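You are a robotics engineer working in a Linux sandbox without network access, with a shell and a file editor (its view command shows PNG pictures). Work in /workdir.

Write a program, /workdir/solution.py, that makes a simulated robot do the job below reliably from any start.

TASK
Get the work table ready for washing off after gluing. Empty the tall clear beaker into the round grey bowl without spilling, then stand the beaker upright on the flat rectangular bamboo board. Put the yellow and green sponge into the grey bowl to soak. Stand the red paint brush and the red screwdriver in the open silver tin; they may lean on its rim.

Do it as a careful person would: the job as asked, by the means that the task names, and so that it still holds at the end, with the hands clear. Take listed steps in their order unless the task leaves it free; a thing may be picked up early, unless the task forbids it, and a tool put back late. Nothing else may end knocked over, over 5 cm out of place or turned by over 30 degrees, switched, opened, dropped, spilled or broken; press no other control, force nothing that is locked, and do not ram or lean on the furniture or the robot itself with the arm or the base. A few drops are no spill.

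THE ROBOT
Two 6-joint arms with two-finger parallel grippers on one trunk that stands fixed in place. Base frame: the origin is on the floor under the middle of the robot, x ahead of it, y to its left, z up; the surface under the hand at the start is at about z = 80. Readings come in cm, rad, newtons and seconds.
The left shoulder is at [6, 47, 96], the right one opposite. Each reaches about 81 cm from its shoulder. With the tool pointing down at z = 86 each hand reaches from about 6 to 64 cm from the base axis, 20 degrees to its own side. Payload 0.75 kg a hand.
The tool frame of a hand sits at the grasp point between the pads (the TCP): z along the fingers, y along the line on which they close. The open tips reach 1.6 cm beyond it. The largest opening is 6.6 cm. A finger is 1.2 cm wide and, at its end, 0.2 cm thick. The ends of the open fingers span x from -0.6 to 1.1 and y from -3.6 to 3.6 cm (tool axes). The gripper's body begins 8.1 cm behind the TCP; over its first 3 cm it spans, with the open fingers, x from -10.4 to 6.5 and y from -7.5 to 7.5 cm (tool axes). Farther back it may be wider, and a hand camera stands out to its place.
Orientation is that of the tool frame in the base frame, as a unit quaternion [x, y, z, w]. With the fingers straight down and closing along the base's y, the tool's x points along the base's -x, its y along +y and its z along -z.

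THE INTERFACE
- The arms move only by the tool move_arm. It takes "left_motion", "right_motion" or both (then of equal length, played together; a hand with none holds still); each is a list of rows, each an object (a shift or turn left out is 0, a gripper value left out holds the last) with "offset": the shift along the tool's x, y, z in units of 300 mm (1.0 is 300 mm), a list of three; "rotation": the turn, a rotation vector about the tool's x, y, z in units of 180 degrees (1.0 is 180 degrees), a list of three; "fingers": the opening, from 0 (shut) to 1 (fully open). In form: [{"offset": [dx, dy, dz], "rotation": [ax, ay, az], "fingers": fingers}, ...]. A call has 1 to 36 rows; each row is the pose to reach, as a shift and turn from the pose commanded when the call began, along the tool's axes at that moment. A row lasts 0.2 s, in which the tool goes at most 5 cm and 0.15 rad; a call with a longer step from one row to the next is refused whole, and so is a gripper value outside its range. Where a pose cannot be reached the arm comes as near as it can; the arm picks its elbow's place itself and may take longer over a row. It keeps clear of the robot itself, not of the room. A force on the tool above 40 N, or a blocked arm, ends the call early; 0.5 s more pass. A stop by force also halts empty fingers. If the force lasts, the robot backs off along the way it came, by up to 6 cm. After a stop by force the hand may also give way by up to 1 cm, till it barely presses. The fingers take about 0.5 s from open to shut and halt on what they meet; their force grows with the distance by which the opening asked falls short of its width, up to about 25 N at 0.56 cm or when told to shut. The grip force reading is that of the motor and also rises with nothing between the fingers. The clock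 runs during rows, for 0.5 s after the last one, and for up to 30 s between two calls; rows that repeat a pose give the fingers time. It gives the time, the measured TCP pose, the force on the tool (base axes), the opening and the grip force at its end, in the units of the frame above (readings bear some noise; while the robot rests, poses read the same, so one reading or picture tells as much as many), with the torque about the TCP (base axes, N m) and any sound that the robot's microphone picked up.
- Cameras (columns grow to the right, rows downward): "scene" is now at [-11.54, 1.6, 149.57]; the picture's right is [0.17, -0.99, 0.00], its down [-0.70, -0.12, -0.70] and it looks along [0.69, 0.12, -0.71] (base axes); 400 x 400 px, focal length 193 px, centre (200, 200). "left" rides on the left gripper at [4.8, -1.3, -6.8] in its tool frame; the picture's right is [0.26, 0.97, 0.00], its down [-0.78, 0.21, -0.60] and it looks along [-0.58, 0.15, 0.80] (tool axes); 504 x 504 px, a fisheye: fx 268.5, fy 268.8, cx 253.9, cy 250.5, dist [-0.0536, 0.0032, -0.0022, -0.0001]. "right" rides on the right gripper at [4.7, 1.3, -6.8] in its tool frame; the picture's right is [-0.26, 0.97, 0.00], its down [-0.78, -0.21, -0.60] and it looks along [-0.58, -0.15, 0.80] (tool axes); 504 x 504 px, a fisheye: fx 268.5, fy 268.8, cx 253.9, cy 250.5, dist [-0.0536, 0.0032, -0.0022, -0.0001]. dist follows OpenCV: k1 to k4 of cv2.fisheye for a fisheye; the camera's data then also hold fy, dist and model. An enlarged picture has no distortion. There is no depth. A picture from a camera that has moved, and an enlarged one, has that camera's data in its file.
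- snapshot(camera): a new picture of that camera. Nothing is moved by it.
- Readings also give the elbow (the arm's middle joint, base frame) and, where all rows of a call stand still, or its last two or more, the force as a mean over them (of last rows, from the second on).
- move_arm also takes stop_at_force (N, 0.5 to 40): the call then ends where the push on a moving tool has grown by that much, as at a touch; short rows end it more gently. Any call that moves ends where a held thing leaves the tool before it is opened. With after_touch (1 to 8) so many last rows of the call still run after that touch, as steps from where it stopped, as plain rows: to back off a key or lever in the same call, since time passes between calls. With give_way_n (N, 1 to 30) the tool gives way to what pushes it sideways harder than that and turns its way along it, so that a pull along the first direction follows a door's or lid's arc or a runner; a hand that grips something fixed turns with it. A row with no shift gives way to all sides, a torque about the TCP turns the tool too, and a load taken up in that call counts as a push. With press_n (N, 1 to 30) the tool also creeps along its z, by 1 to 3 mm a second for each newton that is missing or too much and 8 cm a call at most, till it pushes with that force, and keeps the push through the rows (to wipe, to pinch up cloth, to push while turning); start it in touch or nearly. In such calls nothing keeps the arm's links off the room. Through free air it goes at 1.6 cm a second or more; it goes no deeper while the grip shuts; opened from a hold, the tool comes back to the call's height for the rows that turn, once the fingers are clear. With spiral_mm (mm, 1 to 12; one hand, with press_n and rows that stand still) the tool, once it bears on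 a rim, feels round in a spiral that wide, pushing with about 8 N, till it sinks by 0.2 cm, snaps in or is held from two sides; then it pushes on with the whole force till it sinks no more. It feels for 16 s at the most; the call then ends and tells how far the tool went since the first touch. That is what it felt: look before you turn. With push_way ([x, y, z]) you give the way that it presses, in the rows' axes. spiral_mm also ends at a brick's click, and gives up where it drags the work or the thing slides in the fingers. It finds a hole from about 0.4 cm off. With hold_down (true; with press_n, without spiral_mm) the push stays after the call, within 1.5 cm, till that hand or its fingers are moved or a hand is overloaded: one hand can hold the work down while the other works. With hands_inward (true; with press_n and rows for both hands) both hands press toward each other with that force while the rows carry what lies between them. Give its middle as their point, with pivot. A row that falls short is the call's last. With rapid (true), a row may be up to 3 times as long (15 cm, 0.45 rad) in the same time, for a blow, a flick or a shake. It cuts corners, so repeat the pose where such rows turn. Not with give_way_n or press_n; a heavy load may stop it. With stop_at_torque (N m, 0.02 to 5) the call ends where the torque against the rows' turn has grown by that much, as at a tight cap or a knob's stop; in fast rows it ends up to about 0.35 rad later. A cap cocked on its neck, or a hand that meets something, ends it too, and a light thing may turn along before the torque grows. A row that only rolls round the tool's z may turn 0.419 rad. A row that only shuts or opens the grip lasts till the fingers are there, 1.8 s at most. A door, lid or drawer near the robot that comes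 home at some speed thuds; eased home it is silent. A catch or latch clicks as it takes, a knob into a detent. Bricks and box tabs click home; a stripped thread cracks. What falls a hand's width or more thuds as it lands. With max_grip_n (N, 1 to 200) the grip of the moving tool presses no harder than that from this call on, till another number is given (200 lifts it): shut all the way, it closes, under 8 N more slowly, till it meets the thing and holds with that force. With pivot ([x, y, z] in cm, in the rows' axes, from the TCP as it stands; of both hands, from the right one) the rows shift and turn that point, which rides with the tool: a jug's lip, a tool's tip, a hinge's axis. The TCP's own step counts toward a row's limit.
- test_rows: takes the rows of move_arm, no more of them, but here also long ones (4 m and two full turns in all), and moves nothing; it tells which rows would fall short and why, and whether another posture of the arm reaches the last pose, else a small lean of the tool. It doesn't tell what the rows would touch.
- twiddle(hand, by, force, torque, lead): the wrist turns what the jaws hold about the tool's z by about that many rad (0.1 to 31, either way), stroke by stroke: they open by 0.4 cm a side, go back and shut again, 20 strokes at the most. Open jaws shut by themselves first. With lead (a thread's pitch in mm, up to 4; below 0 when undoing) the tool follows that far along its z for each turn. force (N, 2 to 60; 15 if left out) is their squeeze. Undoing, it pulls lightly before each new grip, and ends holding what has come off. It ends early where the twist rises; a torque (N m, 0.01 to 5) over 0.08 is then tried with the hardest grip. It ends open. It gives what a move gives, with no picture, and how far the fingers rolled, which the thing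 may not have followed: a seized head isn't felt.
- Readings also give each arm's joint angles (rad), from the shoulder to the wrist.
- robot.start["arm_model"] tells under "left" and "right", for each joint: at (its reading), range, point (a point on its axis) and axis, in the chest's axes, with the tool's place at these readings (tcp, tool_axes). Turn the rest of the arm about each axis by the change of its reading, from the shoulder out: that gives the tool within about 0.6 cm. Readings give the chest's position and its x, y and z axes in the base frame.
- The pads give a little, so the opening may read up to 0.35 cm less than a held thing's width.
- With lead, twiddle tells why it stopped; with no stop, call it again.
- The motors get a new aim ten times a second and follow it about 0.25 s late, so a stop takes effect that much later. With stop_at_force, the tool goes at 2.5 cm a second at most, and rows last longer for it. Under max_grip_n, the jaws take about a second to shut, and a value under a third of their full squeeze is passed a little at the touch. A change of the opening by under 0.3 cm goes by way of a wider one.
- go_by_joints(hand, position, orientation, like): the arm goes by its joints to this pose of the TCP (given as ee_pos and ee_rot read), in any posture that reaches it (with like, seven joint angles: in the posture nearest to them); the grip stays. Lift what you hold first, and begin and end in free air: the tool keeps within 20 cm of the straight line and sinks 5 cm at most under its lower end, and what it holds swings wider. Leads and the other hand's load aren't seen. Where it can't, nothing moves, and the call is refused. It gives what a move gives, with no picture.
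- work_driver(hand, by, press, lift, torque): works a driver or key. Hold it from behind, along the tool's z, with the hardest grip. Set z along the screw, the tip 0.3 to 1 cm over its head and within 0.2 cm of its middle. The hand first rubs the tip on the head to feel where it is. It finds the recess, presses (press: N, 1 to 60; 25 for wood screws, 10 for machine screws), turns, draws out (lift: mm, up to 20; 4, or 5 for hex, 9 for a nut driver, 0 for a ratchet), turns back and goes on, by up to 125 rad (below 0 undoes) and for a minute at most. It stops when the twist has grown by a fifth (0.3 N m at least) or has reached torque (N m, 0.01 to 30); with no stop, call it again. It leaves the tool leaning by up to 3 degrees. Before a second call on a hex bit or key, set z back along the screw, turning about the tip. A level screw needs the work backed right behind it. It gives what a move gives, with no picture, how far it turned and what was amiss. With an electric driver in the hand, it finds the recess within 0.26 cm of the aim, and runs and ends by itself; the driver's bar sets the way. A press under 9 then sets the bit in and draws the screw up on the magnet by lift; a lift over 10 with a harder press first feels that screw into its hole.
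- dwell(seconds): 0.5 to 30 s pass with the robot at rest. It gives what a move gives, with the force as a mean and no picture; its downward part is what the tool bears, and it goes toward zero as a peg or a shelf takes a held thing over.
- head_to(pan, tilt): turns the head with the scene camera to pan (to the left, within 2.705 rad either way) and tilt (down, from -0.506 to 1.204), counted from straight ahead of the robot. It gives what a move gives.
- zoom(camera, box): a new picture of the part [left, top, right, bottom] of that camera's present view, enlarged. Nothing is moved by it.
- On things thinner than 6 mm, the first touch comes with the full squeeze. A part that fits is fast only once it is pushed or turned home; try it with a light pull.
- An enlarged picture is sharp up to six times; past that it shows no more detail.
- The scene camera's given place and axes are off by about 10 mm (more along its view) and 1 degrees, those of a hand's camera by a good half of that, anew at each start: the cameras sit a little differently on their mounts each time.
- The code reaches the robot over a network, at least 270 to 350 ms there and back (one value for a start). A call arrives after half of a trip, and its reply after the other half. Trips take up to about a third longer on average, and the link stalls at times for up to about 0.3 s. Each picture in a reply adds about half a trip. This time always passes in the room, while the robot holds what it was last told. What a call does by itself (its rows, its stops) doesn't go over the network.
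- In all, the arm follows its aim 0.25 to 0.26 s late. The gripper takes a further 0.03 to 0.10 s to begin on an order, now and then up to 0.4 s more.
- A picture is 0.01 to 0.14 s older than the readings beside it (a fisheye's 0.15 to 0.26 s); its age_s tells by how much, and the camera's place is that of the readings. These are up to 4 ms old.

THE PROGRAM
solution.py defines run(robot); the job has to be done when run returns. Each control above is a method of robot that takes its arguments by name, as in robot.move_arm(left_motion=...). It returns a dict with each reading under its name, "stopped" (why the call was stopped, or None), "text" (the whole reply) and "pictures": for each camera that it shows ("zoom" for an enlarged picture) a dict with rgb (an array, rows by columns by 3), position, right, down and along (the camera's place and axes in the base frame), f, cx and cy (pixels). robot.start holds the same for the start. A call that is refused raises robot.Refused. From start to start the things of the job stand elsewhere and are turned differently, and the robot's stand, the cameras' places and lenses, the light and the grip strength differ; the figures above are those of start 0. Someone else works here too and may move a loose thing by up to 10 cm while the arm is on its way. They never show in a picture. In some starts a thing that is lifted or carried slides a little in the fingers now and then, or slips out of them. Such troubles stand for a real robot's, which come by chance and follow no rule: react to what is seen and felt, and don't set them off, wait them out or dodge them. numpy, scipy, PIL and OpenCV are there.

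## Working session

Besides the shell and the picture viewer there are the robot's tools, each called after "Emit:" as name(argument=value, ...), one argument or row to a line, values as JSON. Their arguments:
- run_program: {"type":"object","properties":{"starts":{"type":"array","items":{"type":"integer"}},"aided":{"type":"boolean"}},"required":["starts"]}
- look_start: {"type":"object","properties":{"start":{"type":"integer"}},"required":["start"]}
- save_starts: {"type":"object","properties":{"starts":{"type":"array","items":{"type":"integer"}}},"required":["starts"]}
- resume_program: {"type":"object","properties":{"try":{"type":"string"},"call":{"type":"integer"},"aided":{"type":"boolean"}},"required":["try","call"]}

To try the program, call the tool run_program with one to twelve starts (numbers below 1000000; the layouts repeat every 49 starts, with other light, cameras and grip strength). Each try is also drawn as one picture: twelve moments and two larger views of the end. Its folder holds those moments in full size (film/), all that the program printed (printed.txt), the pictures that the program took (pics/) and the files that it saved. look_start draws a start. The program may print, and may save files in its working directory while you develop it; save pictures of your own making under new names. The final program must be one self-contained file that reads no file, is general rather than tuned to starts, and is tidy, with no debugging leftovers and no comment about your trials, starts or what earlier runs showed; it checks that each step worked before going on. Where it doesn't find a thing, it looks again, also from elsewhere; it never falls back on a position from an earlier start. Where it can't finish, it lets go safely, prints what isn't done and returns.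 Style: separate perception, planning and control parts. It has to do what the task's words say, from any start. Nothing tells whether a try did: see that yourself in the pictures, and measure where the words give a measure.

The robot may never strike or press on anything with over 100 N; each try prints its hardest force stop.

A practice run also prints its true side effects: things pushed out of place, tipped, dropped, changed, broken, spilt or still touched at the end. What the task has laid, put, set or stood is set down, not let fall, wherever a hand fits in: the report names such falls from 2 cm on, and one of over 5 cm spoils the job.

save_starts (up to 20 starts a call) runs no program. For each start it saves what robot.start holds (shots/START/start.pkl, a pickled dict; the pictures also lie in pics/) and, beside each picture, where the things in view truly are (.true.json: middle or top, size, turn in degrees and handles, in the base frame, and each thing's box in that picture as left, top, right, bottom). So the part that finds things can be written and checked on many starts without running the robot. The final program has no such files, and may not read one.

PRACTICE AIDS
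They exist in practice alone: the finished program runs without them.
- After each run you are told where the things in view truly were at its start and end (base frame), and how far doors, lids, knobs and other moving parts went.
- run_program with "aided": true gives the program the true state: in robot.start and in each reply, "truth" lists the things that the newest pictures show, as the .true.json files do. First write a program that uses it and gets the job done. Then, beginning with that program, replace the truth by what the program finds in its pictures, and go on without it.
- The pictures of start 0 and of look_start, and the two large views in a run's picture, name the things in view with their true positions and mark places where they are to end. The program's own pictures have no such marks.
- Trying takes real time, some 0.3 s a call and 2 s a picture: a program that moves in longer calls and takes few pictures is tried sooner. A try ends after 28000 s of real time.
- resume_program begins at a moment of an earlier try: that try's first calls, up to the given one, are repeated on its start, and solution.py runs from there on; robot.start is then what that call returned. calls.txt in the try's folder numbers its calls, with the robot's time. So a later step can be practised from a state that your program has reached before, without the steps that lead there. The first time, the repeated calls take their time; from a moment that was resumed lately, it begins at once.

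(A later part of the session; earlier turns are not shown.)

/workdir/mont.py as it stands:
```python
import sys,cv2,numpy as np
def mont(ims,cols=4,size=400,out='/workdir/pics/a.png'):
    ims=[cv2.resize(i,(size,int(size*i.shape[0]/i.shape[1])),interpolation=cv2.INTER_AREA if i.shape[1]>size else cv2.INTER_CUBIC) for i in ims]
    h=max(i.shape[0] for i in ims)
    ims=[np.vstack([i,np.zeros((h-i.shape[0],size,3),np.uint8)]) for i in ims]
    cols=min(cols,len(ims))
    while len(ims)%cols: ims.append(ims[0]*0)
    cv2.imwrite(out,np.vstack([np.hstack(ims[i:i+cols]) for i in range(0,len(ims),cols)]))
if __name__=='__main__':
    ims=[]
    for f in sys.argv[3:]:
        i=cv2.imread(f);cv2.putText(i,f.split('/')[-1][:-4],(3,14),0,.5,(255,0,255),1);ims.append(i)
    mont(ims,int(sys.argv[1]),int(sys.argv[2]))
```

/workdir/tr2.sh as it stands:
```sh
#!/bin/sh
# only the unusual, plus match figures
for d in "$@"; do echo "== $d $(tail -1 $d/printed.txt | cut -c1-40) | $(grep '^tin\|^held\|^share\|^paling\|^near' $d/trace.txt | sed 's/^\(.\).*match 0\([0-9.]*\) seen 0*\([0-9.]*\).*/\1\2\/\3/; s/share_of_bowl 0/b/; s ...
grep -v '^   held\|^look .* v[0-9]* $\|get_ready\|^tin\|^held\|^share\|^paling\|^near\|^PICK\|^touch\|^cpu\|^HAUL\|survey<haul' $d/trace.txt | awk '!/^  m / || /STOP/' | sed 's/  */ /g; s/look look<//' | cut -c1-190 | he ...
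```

Emit:
run_program(
  starts=[294,295,305,306,308,310,311,312,313,314,315,316],
)

```text
start 294: the program ran to its end; ended at 317 s after 172 calls; force stops 0; side effects: none; picture: runs/029_start294/film.png
truly, at the start (base frame, cm): tall plastic beaker middle [40.8, 30.7, 86.0], turned -91.0 degrees; grey water bowl middle [55.0, 30.0, 83.0], turned -90.0 degrees; bamboo panel middle [38.3, 47.9, 80.9], turned -96.0 degrees; sponge middle [40.1, 19.5, 81.6]; paint brush middle [45.4, -6.9, 80.6], turned 2.0 degrees; brush tin middle [51.3, 10.6, 84.2], turned 75.0 degrees; grey sander stand middle [71.7, 181.6, 37.5], turned -90.0 degrees; red screwdriver middle [50.1, -29.6, 81.1], turned -86.0 degrees
truly, at the end (base frame, cm): tall plastic beaker middle [38.7, 47.8, 87.9], turned -65.0 degrees; grey water bowl middle [55.0, 30.0, 83.0], turned -90.0 degrees; bamboo panel middle [38.3, 47.9, 80.9], turned -96.0 degrees; sponge middle [54.6, 29.0, 82.0]; paint brush middle [52.8, 12.8, 87.7], turned -123.0 degrees; brush tin middle [51.5, 10.9, 84.2], turned 74.0 degrees; red screwdriver middle [51.2, 10.6, 86.7], turned -130.0 degrees
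truly, parts that move: long trigger clamp trigger turns from 0 (shut) to 22 (open) degrees: -0 at the start, -0 to -0 on the way, -0 at the end; green trigger clamp jaw slides from 0 (shut) to 150 (open) mm: 120 at the start, 120 to 120 on the way, 120 at the end; green trigger clamp trigger turns from 0 (shut) to 22 (open) degrees: -0 at the start, -0 to -0 on the way, -0 at the end; green trigger clamp release button slides from 0 (shut) to 5 (open) mm: -0 at the start, -0 to -0 on the way, -0 at the end; front parallel clamp handle turns from -2880 (shut) to 2880 (open) degrees: 0 at the start, 0 to 0 on the way, 0 at the end; front parallel clamp release button slides from 0 (shut) to 5 (open) mm: -0 at the start, -0 to -0 on the way, -0 at the end; long trigger clamp jaw slides from 0 (shut) to 610 (open) mm: 444.8 at the start, 444.8 to 444.8 on the way, 444.8 at the end; front parallel clamp jaw slides from 0 (shut) to 600 (open) mm: 444.9 at the start, 444.9 to 444.9 on the way, 444.9 at the end
The job is done.

start 295: the program ran to its end; ended at 329 s after 170 calls; force stops 0; side effects: none; picture: runs/029_start295/film.png
truly, at the start (base frame, cm): tall plastic beaker middle [35.1, 22.3, 86.0], turned 42.0 degrees; grey water bowl middle [55.0, 25.0, 83.0], turned -90.0 degrees; bamboo panel middle [48.0, 42.5, 80.9], turned -174.0 degrees; sponge middle [41.1, 4.8, 81.6]; paint brush middle [32.2, -21.2, 80.6], turned -87.0 degrees; brush tin middle [51.4, -15.2, 84.2], turned 57.0 degrees; grey sander stand middle [71.8, 176.6, 37.5], turned -90.0 degrees; red screwdriver middle [42.6, -28.1, 81.1], turned -56.0 degrees; maple glue block middle [62.0, 5.0, 81.6], turned 0.0 degrees
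truly, at the end (base frame, cm): tall plastic beaker middle [48.1, 42.3, 87.9], turned 82.0 degrees; grey water bowl middle [55.0, 25.0, 83.0], turned -90.0 degrees; bamboo panel middle [48.0, 42.5, 80.9], turned -174.0 degrees; sponge middle [55.1, 24.8, 82.0]; paint brush middle [53.3, -13.5, 87.6], turned -137.0 degrees; brush tin middle [51.7, -15.0, 84.2], turned 57.0 degrees; red screwdriver middle [51.6, -15.7, 86.7], turned -146.0 degrees; long trigger clamp release button middle [26.3, 71.7, 108.1], slid to -0.0 (shut 0.0, open 0.5); long trigger clamp jaw middle [26.3, 77.9, 107.8], slid to 44.48 (shut 0.0, open 61.0); front parallel clamp handle middle [31.3, 67.7, 84.4], turned to 0.0 degrees (shut -2880.0, open 2880.0)
truly, parts that move: long trigger clamp trigger turns from 0 (shut) to 22 (open) degrees: -0 at the start, -0 to -0 on the way, -0 at the end; long trigger clamp jaw slides from 0 (shut) to 610 (open) mm: 444.8 at the start, 444.8 to 444.8 on the way, 444.8 at the end; front parallel clamp handle turns from -2880 (shut) to 2880 (open) degrees: 0 at the start, 0 to 0 on the way, 0 at the end; long trigger clamp release button slides from 0 (shut) to 5 (open) mm: -0 at the start, -0 to -0 on the way, -0 at the end; green trigger clamp jaw slides from 0 (shut) to 150 (open) mm: 120 at the start, 120 to 120 on the way, 120 at the end; green trigger clamp trigger turns from 0 (shut) to 22 (open) degrees: -0 at the start, -0 to -0 on the way, -0 at the end; green trigger clamp release button slides from 0 (shut) to 5 (open) mm: -0 at the start, -0 to -0 on the way, -0 at the end
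The job is done.

start 305: the program ran to its end; ended at 326 s after 172 calls; force stops 0; side effects: none; picture: runs/029_start305/film.png
truly, at the start (base frame, cm): tall plastic beaker middle [34.5, 15.1, 86.0], turned 37.0 degrees; grey water bowl middle [55.0, 20.0, 83.0], turned -90.0 degrees; bamboo panel middle [50.3, 39.8, 80.9], turned 99.0 degrees; sponge middle [48.3, -0.7, 81.6]; paint brush middle [42.9, -18.5, 80.6], turned -82.0 degrees; brush tin middle [53.9, -14.0, 84.2], turned -170.0 degrees; grey sander stand middle [71.8, 171.6, 37.5], turned -90.0 degrees; red screwdriver middle [51.2, -30.3, 81.1], turned 64.0 degrees; short walnut brace middle [65.0, -32.0, 81.5], turned -74.0 degrees; blue shop rag middle [70.1, -49.3, 80.1], its own corners [[58.3, -40.7, 80.1], [60.9, -60.0, 80.1], [80.4, -57.5, 80.2], [77.9, -38.3, 80.2]], 100% lying open
truly, at the end (base frame, cm): tall plastic beaker middle [50.5, 39.1, 87.9], turned 87.0 degrees; grey water bowl middle [55.0, 20.0, 83.0], turned -90.0 degrees; bamboo panel middle [50.3, 39.8, 80.9], turned 99.0 degrees; sponge middle [54.8, 19.8, 82.0]; paint brush middle [56.6, -12.4, 87.8], turned -149.0 degrees; brush tin middle [54.6, -13.6, 84.2], turned -169.0 degrees; red screwdriver middle [54.7, -14.3, 86.6], turned -157.0 degrees; front parallel clamp handle middle [31.3, 62.7, 84.4], turned to 0.0 degrees (shut -2880.0, open 2880.0); side parallel clamp jaw middle [22.0, 72.4, 88.6], slid to 62.63 (shut 0.0, open 66.0)
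truly, parts that move: long trigger clamp jaw slides from 0 (shut) to 610 (open) mm: 444.8 at the start, 444.8 to 444.8 on the way, 444.8 at the end; front parallel clamp handle turns from -2880 (shut) to 2880 (open) degrees: 0 at the start, 0 to 0 on the way, 0 at the end; front parallel clamp release button slides from 0 (shut) to 5 (open) mm: -0 at the start, -0 to -0 on the way, -0 at the end; side parallel clamp release button slides from 0 (shut) to 5 (open) mm: -0 at the start, -0 to -0 on the way, -0 at the end; side parallel clamp jaw slides from 0 (shut) to 660 (open) mm: 626.3 at the start, 626.3 to 626.3 on the way, 626.3 at the end; green trigger clamp jaw slides from 0 (shut) to 150 (open) mm: 120 at the start, 120 to 120 on the way, 120 at the end; green trigger clamp trigger turns from 0 (shut) to 22 (open) degrees: -0 at the start, -0 to -0 on the way, -0 at the end; green trigger clamp release button slides from 0 (shut) to 5 (open) mm: -0 at the start, -0 to -0 on the way, -0 at the end
The job is done.

start 306: the program ran to its end; ended at 320 s after 171 calls; force stops 0; side effects: none; picture: runs/029_start306/film.png
truly, at the start (base frame, cm): tall plastic beaker middle [40.5, 21.1, 86.0], turned -100.0 degrees; grey water bowl middle [60.0, 30.0, 83.0], turned -90.0 degrees; bamboo panel middle [53.4, 49.2, 80.9], turned 174.0 degrees; sponge middle [40.2, 10.3, 81.6]; paint brush middle [46.6, -3.6, 80.6], turned -76.0 degrees; brush tin middle [58.9, -12.6, 84.2], turned -93.0 degrees; red screwdriver middle [47.4, -24.1, 81.1], turned -43.0 degrees
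truly, at the end (base frame, cm): tall plastic beaker middle [53.9, 49.3, 87.9], turned -66.0 degrees; grey water bowl middle [60.0, 30.0, 83.0], turned -90.0 degrees; bamboo panel middle [53.4, 49.2, 80.9], turned 174.0 degrees; sponge middle [60.2, 29.8, 82.0]; paint brush middle [60.6, -10.4, 88.0], turned -126.0 degrees; brush tin middle [59.1, -12.3, 84.2], turned -93.0 degrees; red screwdriver middle [59.7, -13.0, 86.4], turned -155.0 degrees
truly, parts that move: green trigger clamp jaw slides from 0 (shut) to 150 (open) mm: 120 at the start, 120 to 120 on the way, 120 at the end; green trigger clamp trigger turns from 0 (shut) to 22 (open) degrees: -0 at the start, -0 to -0 on the way, -0 at the end; green trigger clamp release button slides from 0 (shut) to 5 (open) mm: -0 at the start, -0 to -0 on the way, -0 at the end; front parallel clamp handle turns from -2880 (shut) to 2880 (open) degrees: 0 at the start, 0 to 0 on the way, 0 at the end; front parallel clamp release button slides from 0 (shut) to 5 (open) mm: -0 at the start, -0 to -0 on the way, -0 at the end
The job is done.

start 308: the program ran to its end; ended at 345 s after 176 calls; force stops 0; side effects: none; picture: runs/029_start308/film.png
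truly, at the start (base frame, cm): tall plastic beaker middle [40.6, 23.2, 86.0], turned -171.0 degrees; grey water bowl middle [60.0, 25.0, 83.0], turned -90.0 degrees; bamboo panel middle [41.9, 42.6, 80.9], turned 98.0 degrees; sponge middle [51.0, 5.9, 81.6]; paint brush middle [45.7, -21.4, 80.6], turned 168.0 degrees; brush tin middle [55.8, -5.5, 84.2], turned 170.0 degrees; grey sander stand middle [76.7, 176.6, 37.5], turned -90.0 degrees; red screwdriver middle [50.7, -33.2, 81.1], turned -127.0 degrees
truly, at the end (base frame, cm): tall plastic beaker middle [42.1, 42.5, 87.9], turned -156.0 degrees; grey water bowl middle [60.0, 25.0, 83.0], turned -90.0 degrees; bamboo panel middle [41.9, 42.6, 80.9], turned 98.0 degrees; sponge middle [59.6, 24.0, 82.0]; paint brush middle [57.6, -3.2, 87.9], turned -127.0 degrees; brush tin middle [56.1, -5.1, 84.2], turned 169.0 degrees; red screwdriver middle [56.7, -5.8, 86.4], turned -155.0 degrees
truly, parts that move: long trigger clamp jaw slides from 0 (shut) to 610 (open) mm: 444.8 at the start, 444.8 to 444.8 on the way, 444.8 at the end; front parallel clamp handle turns from -2880 (shut) to 2880 (open) degrees: 0 at the start, 0 to 0 on the way, 0 at the end; green trigger clamp jaw slides from 0 (shut) to 150 (open) mm: 120 at the start, 120 to 120 on the way, 120 at the end; green trigger clamp trigger turns from 0 (shut) to 22 (open) degrees: -0 at the start, -0 to -0 on the way, -0 at the end; green trigger clamp release button slides from 0 (shut) to 5 (open) mm: -0 at the start, -0 to -0 on the way, -0 at the end; front parallel clamp release button slides from 0 (shut) to 5 (open) mm: -0 at the start, -0 to -0 on the way, -0 at the end; front parallel clamp jaw slides from 0 (shut) to 600 (open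) mm: 444.9 at the start, 444.9 to 444.9 on the way, 444.9 at the end; side parallel clamp jaw slides from 0 (shut) to 660 (open) mm: 626.3 at the start, 626.3 to 626.3 on the way, 626.3 at the end
The job is done.

start 310: the program ran to its end; ended at 343 s after 177 calls; force stops 0; side effects: none; picture: runs/029_start310/film.png
truly, at the start (base frame, cm): tall plastic beaker middle [40.4, 24.0, 86.0], turned -76.0 degrees; grey water bowl middle [55.0, 25.0, 83.0], turned -90.0 degrees; bamboo panel middle [48.3, 44.8, 80.9], turned 177.0 degrees; sponge middle [45.9, 5.5, 81.6]; paint brush middle [40.8, -24.8, 80.6], turned 130.0 degrees; brush tin middle [52.3, -10.8, 84.2], turned -137.0 degrees; grey sander stand middle [71.7, 176.6, 37.5], turned -90.0 degrees; red screwdriver middle [53.9, -31.6, 81.1], turned -61.0 degrees
truly, at the end (base frame, cm): tall plastic beaker middle [48.4, 44.9, 87.9], turned -62.0 degrees; grey water bowl middle [55.0, 25.0, 83.0], turned -90.0 degrees; bamboo panel middle [48.3, 44.8, 80.9], turned 177.0 degrees; sponge middle [54.3, 24.0, 82.0]; paint brush middle [54.9, -8.5, 87.9], turned -137.0 degrees; brush tin middle [53.1, -10.2, 84.2], turned -138.0 degrees; red screwdriver middle [53.6, -11.0, 86.5], turned -161.0 degrees; front parallel clamp handle middle [31.3, 67.7, 84.4], turned to 0.0 degrees (shut -2880.0, open 2880.0)
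truly, parts that move: long trigger clamp trigger turns from 0 (shut) to 22 (open) degrees: -0 at the start, -0 to -0 on the way, -0 at the end; long trigger clamp jaw slides from 0 (shut) to 610 (open) mm: 444.8 at the start, 444.8 to 444.8 on the way, 444.8 at the end; front parallel clamp handle turns from -2880 (shut) to 2880 (open) degrees: 0 at the start, 0 to 0 on the way, 0 at the end; green trigger clamp jaw slides from 0 (shut) to 150 (open) mm: 120 at the start, 120 to 120 on the way, 120 at the end; green trigger clamp trigger turns from 0 (shut) to 22 (open) degrees: -0 at the start, -0 to -0 on the way, -0 at the end; green trigger clamp release button slides from 0 (shut) to 5 (open) mm: -0 at the start, -0 to -0 on the way, -0 at the end
The job is done.

start 311: the program ran to its end; ended at 147 s after 179 calls; force stops 0; side effects: water jug tipped; spilled 16 ml or g; water jug was dropped, not set down; something was spilt; picture: runs/029_start311/film.png
truly, at the start (base frame, cm): tall plastic beaker middle [40.3, 28.2, 86.0], turned -3.0 degrees; grey water bowl middle [55.0, 30.0, 83.0], turned -90.0 degrees; bamboo panel middle [38.4, 48.3, 80.9], turned -17.0 degrees; sponge middle [43.2, 12.5, 81.6]; paint brush middle [34.6, -8.9, 80.6], turned -121.0 degrees; brush tin middle [46.2, -10.6, 84.2], turned 173.0 degrees; grey sander stand middle [71.7, 181.6, 37.5], turned -90.0 degrees; red screwdriver middle [49.3, -30.9, 81.1], turned -164.0 degrees
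truly, at the end (base frame, cm): tall plastic beaker middle [55.3, 29.8, 87.2], turned 33.0 degrees; grey water bowl middle [56.5, 29.3, 83.0], turned -80.0 degrees; bamboo panel middle [38.4, 48.3, 80.9], turned -17.0 degrees; sponge middle [43.2, 12.5, 81.6]; paint brush middle [34.6, -8.9, 80.6], turned -121.0 degrees; brush tin middle [46.2, -10.6, 84.2], turned 173.0 degrees; red screwdriver middle [49.3, -30.9, 81.1], turned -164.0 degrees
truly, parts that move: long trigger clamp trigger turns from 0 (shut) to 22 (open) degrees: -0 at the start, -0 to -0 on the way, -0 at the end; green trigger clamp jaw slides from 0 (shut) to 150 (open) mm: 120 at the start, 120 to 120 on the way, 120 at the end; green trigger clamp trigger turns from 0 (shut) to 22 (open) degrees: -0 at the start, -0 to -0 on the way, -0 at the end; green trigger clamp release button slides from 0 (shut) to 5 (open) mm: -0 at the start, -0 to -0 on the way, -0 at the end; long trigger clamp release button slides from 0 (shut) to 5 (open) mm: -0 at the start, -0 to -0 on the way, -0 at the end
Trouble: the beaker is no longer between the fingers.
Trouble: not found: the beaker.
Trouble: not found: the beaker.
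Trouble: not found: the beaker.
Trouble: not found: the beaker.
Not done: empty the beaker into the bowl; stand the beaker on the board; put the sponge into the bowl; stand the paint brush in the tin; stand the screwdriver in the tin; see that everything has stayed in place.

start 312: the program ran to its end; ended at 160 s after 195 calls; force stops 0; side effects: none; picture: runs/029_start312/film.png
truly, at the start (base frame, cm): tall plastic beaker middle [36.3, 18.2, 86.0], turned -107.0 degrees; grey water bowl middle [55.0, 25.0, 83.0], turned -90.0 degrees; bamboo panel middle [45.7, 42.4, 80.9], turned 7.0 degrees; sponge middle [40.6, 4.5, 81.6]; paint brush middle [36.5, -4.9, 80.6], turned -4.0 degrees; brush tin middle [53.0, -11.4, 84.2], turned -116.0 degrees; red screwdriver middle [45.8, -25.5, 81.1], turned 102.0 degrees; maple glue block middle [62.0, 5.0, 81.6], turned 0.0 degrees
truly, at the end (base frame, cm): tall plastic beaker middle [36.3, 18.2, 86.0], turned -107.0 degrees; grey water bowl middle [55.0, 25.0, 83.0], turned -90.0 degrees; bamboo panel middle [45.7, 42.4, 80.9], turned 7.0 degrees; sponge middle [40.6, 4.5, 81.6]; paint brush middle [36.5, -4.9, 80.6], turned -4.0 degrees; brush tin middle [53.0, -11.4, 84.2], turned -116.0 degrees; red screwdriver middle [45.8, -25.5, 81.1], turned 102.0 degrees; front parallel clamp handle middle [31.3, 67.7, 84.4], turned to 0.0 degrees (shut -2880.0, open 2880.0)
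truly, parts that move: front parallel clamp handle turns from -2880 (shut) to 2880 (open) degrees: 0 at the start, 0 to 0 on the way, 0 at the end
Trouble: not found: the beaker and the board and the bowl.
Trouble: not found: the beaker and the board and the bowl.
Trouble: not found: the beaker and the board and the bowl.
Trouble: not found: the beaker and the board and the bowl.
Trouble: not found: the beaker and the board and the bowl.
Not done: empty the beaker into the bowl; stand the beaker on the board; put the sponge into the bowl; stand the paint brush in the tin; stand the screwdriver in the tin; see that everything has stayed in place.

start 313: the program ran to its end; ended at 309 s after 169 calls; force stops 0; side effects: none; picture: runs/029_start313/film.png
truly, at the start (base frame, cm): tall plastic beaker middle [38.4, 20.1, 86.0], turned 123.0 degrees; grey water bowl middle [55.0, 25.0, 83.0], turned -90.0 degrees; bamboo panel middle [43.0, 40.0, 80.9], turned 0.0 degrees; sponge middle [40.1, 8.6, 81.6]; paint brush middle [33.3, -18.8, 80.6], turned 91.0 degrees; brush tin middle [49.3, -9.7, 84.2], turned 29.0 degrees; red screwdriver middle [53.0, -24.8, 81.1], turned 62.0 degrees; maple glue block middle [62.0, 5.0, 81.6], turned 0.0 degrees
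truly, at the end (base frame, cm): tall plastic beaker middle [43.0, 40.0, 87.9], turned 155.0 degrees; grey water bowl middle [55.0, 24.9, 83.0], turned -90.0 degrees; bamboo panel middle [43.0, 40.0, 80.9], turned 0.0 degrees; sponge middle [54.4, 24.4, 82.0]; paint brush middle [51.8, -8.6, 87.5], turned -158.0 degrees; brush tin middle [49.9, -9.3, 84.2], turned 29.0 degrees; red screwdriver middle [48.7, -8.4, 86.6], turned -121.0 degrees; front parallel clamp handle middle [31.3, 67.7, 84.4], turned to 0.0 degrees (shut -2880.0, open 2880.0)
truly, parts that move: front parallel clamp handle turns from -2880 (shut) to 2880 (open) degrees: 0 at the start, 0 to 0 on the way, 0 at the end; green trigger clamp jaw slides from 0 (shut) to 150 (open) mm: 120 at the start, 120 to 120 on the way, 120 at the end; green trigger clamp trigger turns from 0 (shut) to 22 (open) degrees: -0 at the start, -0 to -0 on the way, -0 at the end; green trigger clamp release button slides from 0 (shut) to 5 (open) mm: -0 at the start, -0 to -0 on the way, -0 at the end; front parallel clamp release button slides from 0 (shut) to 5 (open) mm: -0 at the start, -0 to -0 on the way, -0 at the end
The job is done.

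start 314: the program ran to its end; ended at 426 s after 218 calls; force stops 0; side effects: none; picture: runs/029_start314/film.png
truly, at the start (base frame, cm): tall plastic beaker middle [45.7, 21.4, 86.0], turned -14.0 degrees; grey water bowl middle [60.0, 25.0, 83.0], turned -90.0 degrees; bamboo panel middle [54.7, 43.6, 80.9], turned 166.0 degrees; sponge middle [46.3, 6.6, 81.6]; paint brush middle [46.7, -4.7, 80.6], turned -5.0 degrees; brush tin middle [56.2, -15.1, 84.2], turned 153.0 degrees; grey sander stand middle [76.7, 176.6, 37.5], turned -90.0 degrees; red screwdriver middle [44.0, -28.8, 81.1], turned -133.0 degrees; long trigger clamp trigger middle [31.3, 73.7, 112.8], turned to -0.0 degrees (shut 0.0, open 22.0)
truly, at the end (base frame, cm): tall plastic beaker middle [54.2, 44.0, 87.9], turned 40.0 degrees; grey water bowl middle [60.0, 25.0, 83.0], turned -90.0 degrees; bamboo panel middle [54.7, 43.6, 80.9], turned 166.0 degrees; sponge middle [60.3, 24.9, 82.0]; paint brush middle [55.9, -12.7, 87.8], turned -89.0 degrees; brush tin middle [56.0, -15.1, 84.2], turned 138.0 degrees; grey sander stand middle [76.7, 176.6, 37.5], turned -90.0 degrees; red screwdriver middle [56.6, -15.7, 86.3], turned -159.0 degrees; long trigger clamp release button middle [31.3, 71.7, 108.1], slid to -0.0 (shut 0.0, open 0.5); long trigger clamp trigger middle [31.3, 73.7, 112.8], turned to -0.0 degrees (shut 0.0, open 22.0); long trigger clamp jaw middle [31.3, 77.9, 107.8], slid to 44.48 (shut 0.0, open 61.0); front parallel clamp handle middle [36.3, 67.7, 84.4], turned to 0.0 degrees (shut -2880.0, open 2880.0)
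truly, parts that move: long trigger clamp trigger turns from 0 (shut) to 22 (open) degrees: -0 at the start, -0 to -0 on the way, -0 at the end; long trigger clamp jaw slides from 0 (shut) to 610 (open) mm: 444.8 at the start, 444.8 to 444.8 on the way, 444.8 at the end; front parallel clamp handle turns from -2880 (shut) to 2880 (open) degrees: 0 at the start, 0 to 0 on the way, 0 at the end; long trigger clamp release button slides from 0 (shut) to 5 (open) mm: -0 at the start, -0 to -0 on the way, -0 at the end; green trigger clamp jaw slides from 0 (shut) to 150 (open) mm: 120 at the start, 120 to 120 on the way, 120 at the end; green trigger clamp trigger turns from 0 (shut) to 22 (open) degrees: -0 at the start, -0 to -0 on the way, -0 at the end; green trigger clamp release button slides from 0 (shut) to 5 (open) mm: -0 at the start, -0 to -0 on the way, -0 at the end
Trouble: the fingers shut without the paint brush between them.
The job is done.

start 315: the program ran to its end; ended at 309 s after 173 calls; force stops 0; side effects: none; picture: runs/029_start315/film.png
truly, at the start (base frame, cm): tall plastic beaker middle [37.4, 25.2, 86.0], turned 86.0 degrees; grey water bowl middle [55.0, 25.0, 83.0], turned -90.0 degrees; bamboo panel middle [37.8, 42.6, 80.9], turned -170.0 degrees; sponge middle [38.5, 11.6, 81.6]; paint brush middle [42.4, -8.2, 80.6], turned -116.0 degrees; brush tin middle [53.0, -9.0, 84.2], turned -90.0 degrees; grey sander stand middle [71.8, 176.6, 37.5], turned -90.0 degrees; red screwdriver middle [51.0, -21.8, 81.1], turned 165.0 degrees; maple glue block middle [62.0, 5.0, 81.6], turned 0.0 degrees
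truly, at the end (base frame, cm): tall plastic beaker middle [37.9, 43.2, 87.9], turned 96.0 degrees; grey water bowl middle [55.0, 25.0, 83.0], turned -90.0 degrees; bamboo panel middle [37.8, 42.6, 80.9], turned -170.0 degrees; sponge middle [55.2, 25.2, 82.0]; paint brush middle [55.6, -7.3, 87.9], turned -146.0 degrees; brush tin middle [53.6, -8.6, 84.2], turned -91.0 degrees; red screwdriver middle [53.3, -8.4, 86.5], turned -135.0 degrees; front parallel clamp handle middle [31.3, 67.7, 84.4], turned to 0.0 degrees (shut -2880.0, open 2880.0)
truly, parts that move: long trigger clamp trigger turns from 0 (shut) to 22 (open) degrees: -0 at the start, -0 to -0 on the way, -0 at the end; long trigger clamp jaw slides from 0 (shut) to 610 (open) mm: 444.8 at the start, 444.8 to 444.8 on the way, 444.8 at the end; front parallel clamp handle turns from -2880 (shut) to 2880 (open) degrees: 0 at the start, 0 to 0 on the way, 0 at the end; green trigger clamp jaw slides from 0 (shut) to 150 (open) mm: 120 at the start, 120 to 120 on the way, 120 at the end; green trigger clamp trigger turns from 0 (shut) to 22 (open) degrees: -0 at the start, -0 to -0 on the way, -0 at the end; green trigger clamp release button slides from 0 (shut) to 5 (open) mm: -0 at the start, -0 to -0 on the way, -0 at the end; front parallel clamp release button slides from 0 (shut) to 5 (open) mm: -0 at the start, -0 to -0 on the way, -0 at the end; front parallel clamp jaw slides from 0 (shut) to 600 (open) mm: 444.9 at the start, 444.9 to 444.9 on the way, 444.9 at the end
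The job is done.

start 316: the program ran to its end; ended at 304 s after 168 calls; force stops 0; side effects: none; picture: runs/029_start316/film.png
truly, at the start (base frame, cm): tall plastic beaker middle [38.2, 26.9, 86.0], turned -80.0 degrees; grey water bowl middle [55.0, 25.0, 83.0], turned -90.0 degrees; bamboo panel middle [50.6, 44.3, 80.9], turned 9.0 degrees; sponge middle [49.2, 8.6, 81.6]; paint brush middle [38.6, -6.0, 80.6], turned -129.0 degrees; brush tin middle [52.6, -18.3, 84.2], turned -125.0 degrees; red screwdriver middle [46.0, -35.9, 81.1], turned -135.0 degrees
truly, at the end (base frame, cm): tall plastic beaker middle [50.6, 44.2, 87.9], turned -64.0 degrees; grey water bowl middle [55.0, 25.3, 83.0], turned -91.0 degrees; bamboo panel middle [50.6, 44.3, 80.9], turned 9.0 degrees; sponge middle [55.5, 25.5, 82.0]; paint brush middle [55.6, -17.4, 87.9], turned -169.0 degrees; brush tin middle [53.2, -18.0, 84.2], turned -124.0 degrees; red screwdriver middle [52.9, -17.3, 86.4], turned -136.0 degrees; front parallel clamp handle middle [31.3, 67.7, 84.4], turned to 0.0 degrees (shut -2880.0, open 2880.0)
truly, parts that move: long trigger clamp jaw slides from 0 (shut) to 610 (open) mm: 444.8 at the start, 444.8 to 444.8 on the way, 444.8 at the end; front parallel clamp handle turns from -2880 (shut) to 2880 (open) degrees: 0 at the start, 0 to 0 on the way, 0 at the end; green trigger clamp jaw slides from 0 (shut) to 150 (open) mm: 120 at the start, 120 to 120 on the way, 120 at the end; green trigger clamp release button slides from 0 (shut) to 5 (open) mm: -0 at the start, -0 to -0 on the way, -0 at the end; green trigger clamp trigger turns from 0 (shut) to 22 (open) degrees: -0 at the start, -0 to -0 on the way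, -0 at the end
The job is done.
```

```bash
cd /workdir && ./tr2.sh runs/029_* ; cat runs/029_start311/trace.txt | sed 's/  */ /g' | cut -c1-220 | head -40; ls runs/029_start312 runs/029_start312/pics | head -40
```

```text
== runs/029_start294 The job is done. | p.53 n.97/.88 b.19 h.67/.71 t.86/.58 h.80/.61 t.83/.62 t.78/.50 b.19 p.51  cpu 14
== runs/029_start295 The job is done. | p.53 n.98/1.00 n.95/1.00 b.34 h.77/.79 t.79/.53 h.87/.70 t.65/.63 t.71/.46 b.32 p.53  cpu 15
== runs/029_start305 The job is done. | p.53 n.97/.75 n.97/.75 b.26 h.71/.83 t.84/.56 h.78/.68 t.92/.43 t.70/.35 b.24 p.52  cpu 21
== runs/029_start306 The job is done. | p.55 n.97/.64 n.96/.65 b.21 h.67/.65 t.86/.53 h.81/.69 t.60/.61 t.70/.48 b.21 p.52  cpu 17
== runs/029_start308 The job is done. | p.49 n.97/.59 b.16 h.68/.76 t.83/.56 h.81/.66 t.80/.61 t.78/.47 b.16 p.49  cpu 20
== runs/029_start310 The job is done. | p.53 n.99/.86 b.21 h.75/.81 t.83/.53 h.81/.69 t.67/.58 t.71/.37 b.21 p.52  cpu 22
== runs/029_start311 Not done: empty the beaker into the bowl |  cpu 23
 m l 31.2 move<travel<bring [ 64.3 26.8 102.2] err [-2.45 -0.62 2.26] F [17. -5. 4.] w 0.0 17.5 sp 54.5 STOP stopped in row 16 (left hand): the held thing left the tool; 
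TROUBLE the beaker is no longer between the fingers
survey<recover v08 [('bowl', [56.5, 29.3, 83.0], 0)]
TROUBLE not found: the beaker
TROUBLE not found: the beaker
TROUBLE not found: the beaker
TROUBLE not found: the beaker
== runs/029_start312 Not done: empty the beaker into the bowl |  cpu 35
TROUBLE not found: the beaker and the board and the bowl
TROUBLE not found: the beaker and the board and the bowl
TROUBLE not found: the beaker and the board and the bowl
TROUBLE not found: the beaker and the board and the bowl
TROUBLE not found: the beaker and the board and the bowl
== runs/029_start313 The job is done. | p.48 n.98/.87 b.3 h.75/.81 t.83/.57 h.85/.68 t.86/.48 t.83/.51 b.3 p.47  cpu 13
== runs/029_start314 The job is done. | p.54 n.97/.87 n.97/.88 b.2 h.70/.83 t.75/.55 h.86/.58 t.71/.70 t.74/.31 b.19 p.55  cpu 44
unmoved<pick_up v26 [('paint brush', None)]
survey<need v27 [('paint brush', [52.5, 2.8, 80.6], 2)]
TROUBLE the fingers shut without the paint brush between them
weak paint brush v34 0.46 1.00
survey<recover v34 [('paint brush', [52.6, 3.4, 80.6], -8)]
== runs/029_start315 The job is done. | p.49 n.99/.82 n.97/.80 b.3 h.81/.66 t.82/.52 h.81/.68 t.74/.38 t.77/.36 b.28 p.5  cpu 14
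stayed<pick_up v22 [('screwdriver', [57.1, -23.6, 81.1], -18)]
unmoved<bring v23 [('screwdriver', [51.0, -21.8, 81.1], 165)]
== runs/029_start316 The job is done. | p.54 n.97/.75 b.38 h.76/.73 t.83/.58 h.83/.72 t.85/.39 t.80/.47 b.38 p.53  cpu 14
look look<survey<get_ready v01 [('bowl', [55.0, 30.0, 83.0], 0), ('paint brush', [34.8, -8.7, 80.6], -121), ('screwdriver', [49.3, -30.9, 81.1], -164), ('beaker', [40.6, 28.3, 86.0], 0), ('tin', [46.2, -10.6, 84.2], 0), 
PICK beaker left cost 0.0 lean [-0. -0.]
 m l 12.8 move<travel<pick_up [ 44.3 26.2 100.5] err [ 0.28 -0.16 0.02] F [-15. 8. -4.] w 4.0 0.1 sp 50.2 
look look<unmoved<pick_up v05 
 m l 15.1 move<pick_up<take [44.3 26.2 95.3] err [-0.05 0.11 -0.02] F [ 2. -3. 6.] w 4.0 0.0 sp 47.5 
look look<unmoved<pick_up v06 
 m l 18.6 move<shift<pick_up [44.3 26.2 89.5] err [ 0.06 0.04 -0.17] F [ 3. -2. 6.] w 4.0 0.1 sp 45.6 
look look<stayed<pick_up v07 
 m l 21.3 grip<pick_up<take [44.3 26.2 89.5] err [ 0.09 0.08 -0.26] F [ 2. -1. 7.] w 0.4 22.1 sp 45.6 
 m l 22.5 grip<pick_up<take [44.3 26.2 89.5] err [ 0.09 0.08 -0.26] F [ 2. -1. 6.] w 0.4 22.1 sp 45.6 
 m l 25.5 move<shift<pick_up [44.3 26.2 95.3] err [0.04 0.18 0.19] F [ -1. 0. -11.] w 0.35 22.0 sp 47.6 
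 m l 27.2 move<pick_up<take [ 44.3 26.2 100.5] err [0.14 0.15 0.17] F [ -0. 1. -11.] w 0.35 22.2 sp 50.0 
 m l 31.2 move<travel<bring [ 64.3 26.8 102.2] err [-2.45 -0.62 2.26] F [17. -5. 4.] w 0.0 17.5 sp 54.5 STOP stopped in row 16 (left hand): the held thing left the tool; 
TROUBLE the beaker is no longer between the fingers
 m l 34.7 open<recover [ 61.9 26.1 104.5] err [-0. -0.06 0.34] F [-3. 2. -2.] w 0.79 0.0 sp 54.6 
 m l 36.3 open<recover [ 61.9 26.1 104.5] err [ 0.09 -0.07 0.42] F [ 8. -1. 2.] w 4.0 0.1 sp 54.6 
 m l 37.3 move<shift<recover [ 61.9 26.1 104.5] err [ 0.09 -0.08 0.43] F [ 8. -2. 2.] w 4.0 0.0 sp 54.6 
 m l 42.0 move<travel<step_aside [ 24. 36. 114.] err [-0.23 -0.12 -0.11] F [10. -3. 8.] w 6.6 0.0 sp 43.3 
look look<survey<recover v08 [('bowl', [56.5, 29.3, 83.0], 0)]
look look<survey<need v12 
look look<survey<need v16 
look look<survey<need v20 
look look<survey<need v24 
look look<survey<need v28 
TROUBLE not found: the beaker
look look<survey<recover v32 
look look<survey<need v36 
look look<survey<need v40 
look look<survey<need v44 
look look<survey<need v48 
look look<survey<need v52 
TROUBLE not found: the beaker
look look<survey<recover v56 
look look<survey<need v60 
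look look<survey<need v64 
look look<survey<need v68 
look look<survey<need v72 
look look<survey<need v76 
TROUBLE not found: the beaker
look look<survey<recover v80 
runs/029_start312:
calls.txt
film
film.png
fix.npy
pics
printed.txt
solution.py
trace.txt
v01_look.jpg
v02_look.jpg
v03_look.jpg
v04_look.jpg
v05_look.jpg
v06_look.jpg
v07_look.jpg
v08_look.jpg
v09_look.jpg
v100_look.jpg
v101_look.jpg
v102_look.jpg
v103_look.jpg
v104_look.jpg
v105_look.jpg
v106_look.jpg
v107_look.jpg
v108_look.jpg
v109_look.jpg
v10_look.jpg
v110_look.jpg
v111_look.jpg
v112_look.jpg
v113_look.jpg
v114_look.jpg
v115_look.jpg
v116_look.jpg
v117_look.jpg
v118_look.jpg
v119_look.jpg
v11_look.jpg
```

View /workdir/runs/029_start311/film.png

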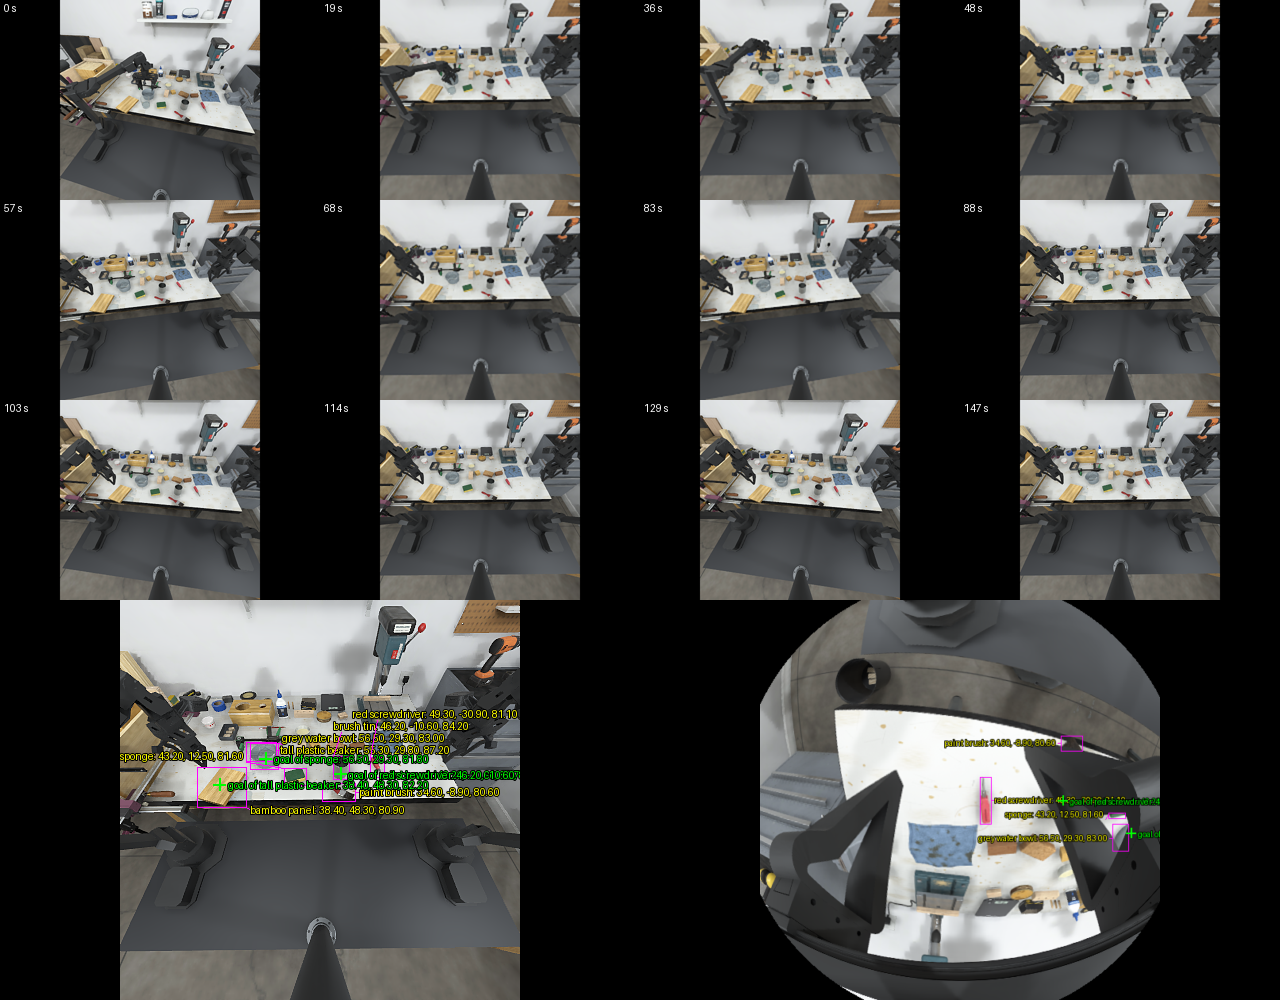

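```bash
cd /workdir && ls -d runs/02[2-7]*; grep -H "left the tool\|no longer" runs/*/trace.txt | sed 's/  */ /g' | cut -c1-230; for r in 023_start242 024_start242 025_start242 026_start242 027_start46; do echo == $r; sed 's/  */ /g' runs/$r/trace.txt 2>/dev/null| cut -c1-150 | sed -n 8,14p; done; python3 mont.py 4 400 runs/029_start312/v0[1-4]_look.jpg runs/029_start312/pics/00[1-5]*.png
```

```text
runs/022_start14
runs/023_start198
runs/023_start211
runs/023_start232
runs/023_start233
runs/023_start235
runs/023_start241
runs/023_start242
runs/023_start244
runs/024_start242
runs/025_start242
runs/026_start242
runs/027_start46
runs/012_start38/trace.txt:TROUBLE the sponge is no longer between the fingers
runs/013_start0/trace.txt:TROUBLE the sponge is no longer between the fingers
runs/016_start0/trace.txt: m l 103.8 grip<pick_up<take [40.5 19. 82.3] err [-0.1 0.01 -0.18] F [ 5. -3. 1.] w 4.72 5.6 q [0. 0.96 0.94] stopped in row 5 (left hand): the held thing left the tool; the commanded pose is now the meas
runs/016_start0/trace.txt:TROUBLE the left arm stopped: stopped in row 5 (left hand): the held thing left the tool; the commanded pose is now the measured one
runs/016_start0/trace.txt: m l 105.1 move<shift<recover [40.4 19. 93.1] err [ 0.28 -0.25 -10.12] F [ 2. -1. 5.] w 4.68 5.4 q [0. 0.97 0.94] stopped in row 3 (left hand): the held thing left the tool; the commanded pose is now the 
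runs/016_start0/trace.txt:TROUBLE the left arm stopped: stopped in row 3 (left hand): the held thing left the tool; the commanded pose is now the measured one
runs/016_start12/trace.txt: m l 110.7 grip<pick_up<take [40.2 11.2 82.3] err [-0.12 0.12 -0.28] F [ 2. -2. 1.] w 4.67 5.2 q [0.01 1.08 1.03] stopped in row 4 (left hand): the held thing left the tool; the commanded pose is now the
runs/016_start12/trace.txt:TROUBLE the left arm stopped: stopped in row 4 (left hand): the held thing left the tool; the commanded pose is now the measured one
runs/016_start12/trace.txt: m l 144.9 grip<pick_up<take [40.2 12. 82.3] err [ 0.35 -0.3 1.5 ] F [-0. -1. 0.] w 4.93 2.4 q [0.01 1.07 0.96] stopped in row 5 (left hand): the held thing left the tool; the commanded pose is now the m
runs/016_start12/trace.txt:TROUBLE the left arm stopped: stopped in row 5 (left hand): the held thing left the tool; the commanded pose is now the measured one
runs/016_start14/trace.txt: m l 122.6 move<shift<pick_up [50.4 6. 86.8] err [ 0.79 -0.67 -1.95] F [ 14. -12. 3.] w 4.81 3.7 q [-0.04 1.13 -1.42] stopped in row 2 (left hand): the held thing left the tool; the commanded pose is now
runs/016_start14/trace.txt:TROUBLE the left arm stopped: stopped in row 2 (left hand): the held thing left the tool; the commanded pose is now the measured one
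runs/016_start14/trace.txt:TROUBLE the sponge is no longer between the fingers
runs/016_start46/trace.txt: m l 112.5 grip<pick_up<take [55.4 1.2 82.6] err [0.41 0.03 0.59] F [-1. -0. 0.] w 4.87 4.0 q [ 0.52 0.96 -1. ] stopped in row 2 (left hand): the held thing left the tool; the commanded pose is now the m
runs/016_start46/trace.txt:TROUBLE the left arm stopped: stopped in row 2 (left hand): the held thing left the tool; the commanded pose is now the measured one
runs/019_start14/trace.txt: m l 121.8 move<shift<pick_up [51.2 5.5 87.3] err [ 0.12 -0.12 -1.47] F [-12. 11. -0.] w 3.59 0.0 sp 57.8 STOP stopped in row 7 (left hand): the held thing left the tool; ([52.7, 4.6, 82.3], None, None, 
runs/019_start14/trace.txt:TROUBLE the sponge is no longer between the fingers
runs/019_start20/trace.txt:TROUBLE the beaker is no longer between the fingers
runs/021_start38/trace.txt: m l 142.5 move<pick_up<take [50.8 -0.2 94. ] err [ 2.31 -0.76 -4.98] F [-23. 16. 0.] w 1.64 0.0 sp 57.0 STOP stopped in row 2 (left hand): the held thing left the tool; ([54.7, -1.8, 81.6], None, None, 
runs/021_start38/trace.txt:TROUBLE the sponge is no longer between the fingers
runs/023_start241/trace.txt: m r 243.6 move<pick_up<take [ 46.7 -24.7 92.7] err [ 0.32 0.05 -0.45] F [4. 2. 5.] w 0.0 25.4 sp 49.1 STOP stopped in row 6 (right hand): the held thing left the tool; 
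runs/023_start241/trace.txt:TROUBLE the screwdriver is no longer between the fingers
runs/023_start242/trace.txt: m l 31.8 move<travel<bring [ 63.1 18.6 101.4] err [-7.23 -0.47 1.8 ] F [-16. 9. -10.] w 0.0 25.4 sp 55.0 STOP stopped in row 12 (left hand): the held thing left the tool; 
runs/023_start242/trace.txt:TROUBLE the beaker is no longer between the fingers
runs/026_start242/trace.txt:TROUBLE the beaker is no longer between the fingers
runs/028_start255/trace.txt:TROUBLE the paint brush is no longer between the fingers
runs/029_start311/trace.txt: m l 31.2 move<travel<bring [ 64.3 26.8 102.2] err [-2.45 -0.62 2.26] F [17. -5. 4.] w 0.0 17.5 sp 54.5 STOP stopped in row 16 (left hand): the held thing left the tool; 
runs/029_start311/trace.txt:TROUBLE the beaker is no longer between the fingers
== 023_start242
look look<stayed<pick_up v07 
 m l 22.3 grip<pick_up<take [47.4 16.2 90.3] err [-0.16 -0.1 -0.22] F [-5. 4. 3.] w 0.33 32.9 sp 53.4 
 m l 23.6 grip<pick_up<take [47.4 16.2 90.3] err [-0.16 -0.1 -0.22] F [-4. 4. 5.] w 0.33 33.1 sp 53.4 
 m l 26.6 move<shift<pick_up [47.4 16.2 95.3] err [-0.15 -0.19 0.06] F [ -1. 1. -11.] w 0.31 33.1 sp 55.1 
 m l 28.6 move<pick_up<take [ 45.2 17.8 101.3] err [-0.05 -0.21 0.09] F [ 1. -0. -10.] w 0.31 33.5 sp 55.1 
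 m l 31.8 move<travel<bring [ 63.1 18.6 101.4] err [-7.23 -0.47 1.8 ] F [-16. 9. -10.] w 0.0 25.4 sp 55.0 STOP stopped in row 12 (left hand): the held
TROUBLE the beaker is no longer between the fingers
== 024_start242
cpu 1
== 025_start242
 m l 38.9 move<shift<_run [ 45.2 17.5 101.4] err [-0.05 0.02 -0.16] F [-21. 13. -11.] w 0.26 33.0 sp 55.1 ([43.0, 20.2, 93.7], -125.0, 6, [87.1, 100.2
in hand [0.41 3.35 7.51] ([43.1, 20.2, 93.7], -125.0, 6, [87.1, 100.3])
 m l 41.5 move<_run<run [ 51.3 17. 100.3] err [-0.13 0. -0.17] F [-5. 2. 4.] w 0.26 34.0 sp 55.1 ([49.9, 18.2, 92.1], -116.0, 17, [84.6, 99.6])
in hand [0.61 3.4 7.4 ] ([49.9, 18.2, 92.1], -116.0, 17, [84.6, 99.6])
 m l 44.1 move<_run<run [ 57.4 17.3 100.3] err [-0.09 0.03 0.04] F [ 3. -3. 8.] w 0.33 33.3 sp 55.0 ([55.4, 17.9, 92.8], -106.0, 15, [85.4, 100.2])
in hand [1.1 4.99 5.93] ([55.4, 17.9, 92.8], -106.0, 15, [85.4, 100.2])
 m l 46.7 move<_run<run [ 63.1 18.5 101.4] err [-0.04 0.26 -0.63] F [ 6. -4. 5.] w 0.23 33.3 sp 54.9 ([63.8, 16.6, 93.0], -104.0, 43, [84.4, 101.7])
== 026_start242
== 027_start46
 m l 35.3 move<_run<run [ 40.2 23.6 103.4] err [ 0.3 -0.09 -0.52] F [ 8. -5. 0.] w 0.29 33.5 sp 53.9 ([36.4, 23.3, 101.8], -119.0, 13, [94.5, 109.1])
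 m l 36.9 move<_run<run [48.2 20.6 99.4] err [-0. 0.05 -0.2 ] F [-21. 12. -8.] w 0.29 33.3 sp 55.0 ([44.3, 20.3, 97.5], -118.0, 6, [90.9, 104.1])
in hand [-0.47 -3.81 1.73] ([44.4, 20.2, 97.5], -118.0, 6, [90.9, 104.1]) 0.29
 m l 45.7 move<_run<run [ 40.2 23.6 103.4] err [-0.14 -0.18 -0.05] F [ 15. -10. 1.] w 0.29 32.9 sp 53.9 ([35.9, 23.3, 102.3], -119.0, 13, [95.0, 109.6
 m l 47.4 move<_run<run [48.2 20.6 99.4] err [-0.01 -0.02 0. ] F [-20. 12. -9.] w 0.29 32.8 sp 55.0 ([44.3, 20.2, 97.7], -118.0, 6, [91.0, 104.3])
in hand [-0.4 -3.81 1.71] ([44.4, 20.2, 97.7], -118.0, 6, [91.0, 104.3]) 0.29
 m l 56.0 move<_run<run [ 40.2 23.6 103.4] err [-0.07 -0.13 0.06] F [ 19. -14. 4.] w 0.24 33.2 sp 53.9 ([35.9, 23.4, 102.2], -118.0, 14, [94.9, 109.6]
```

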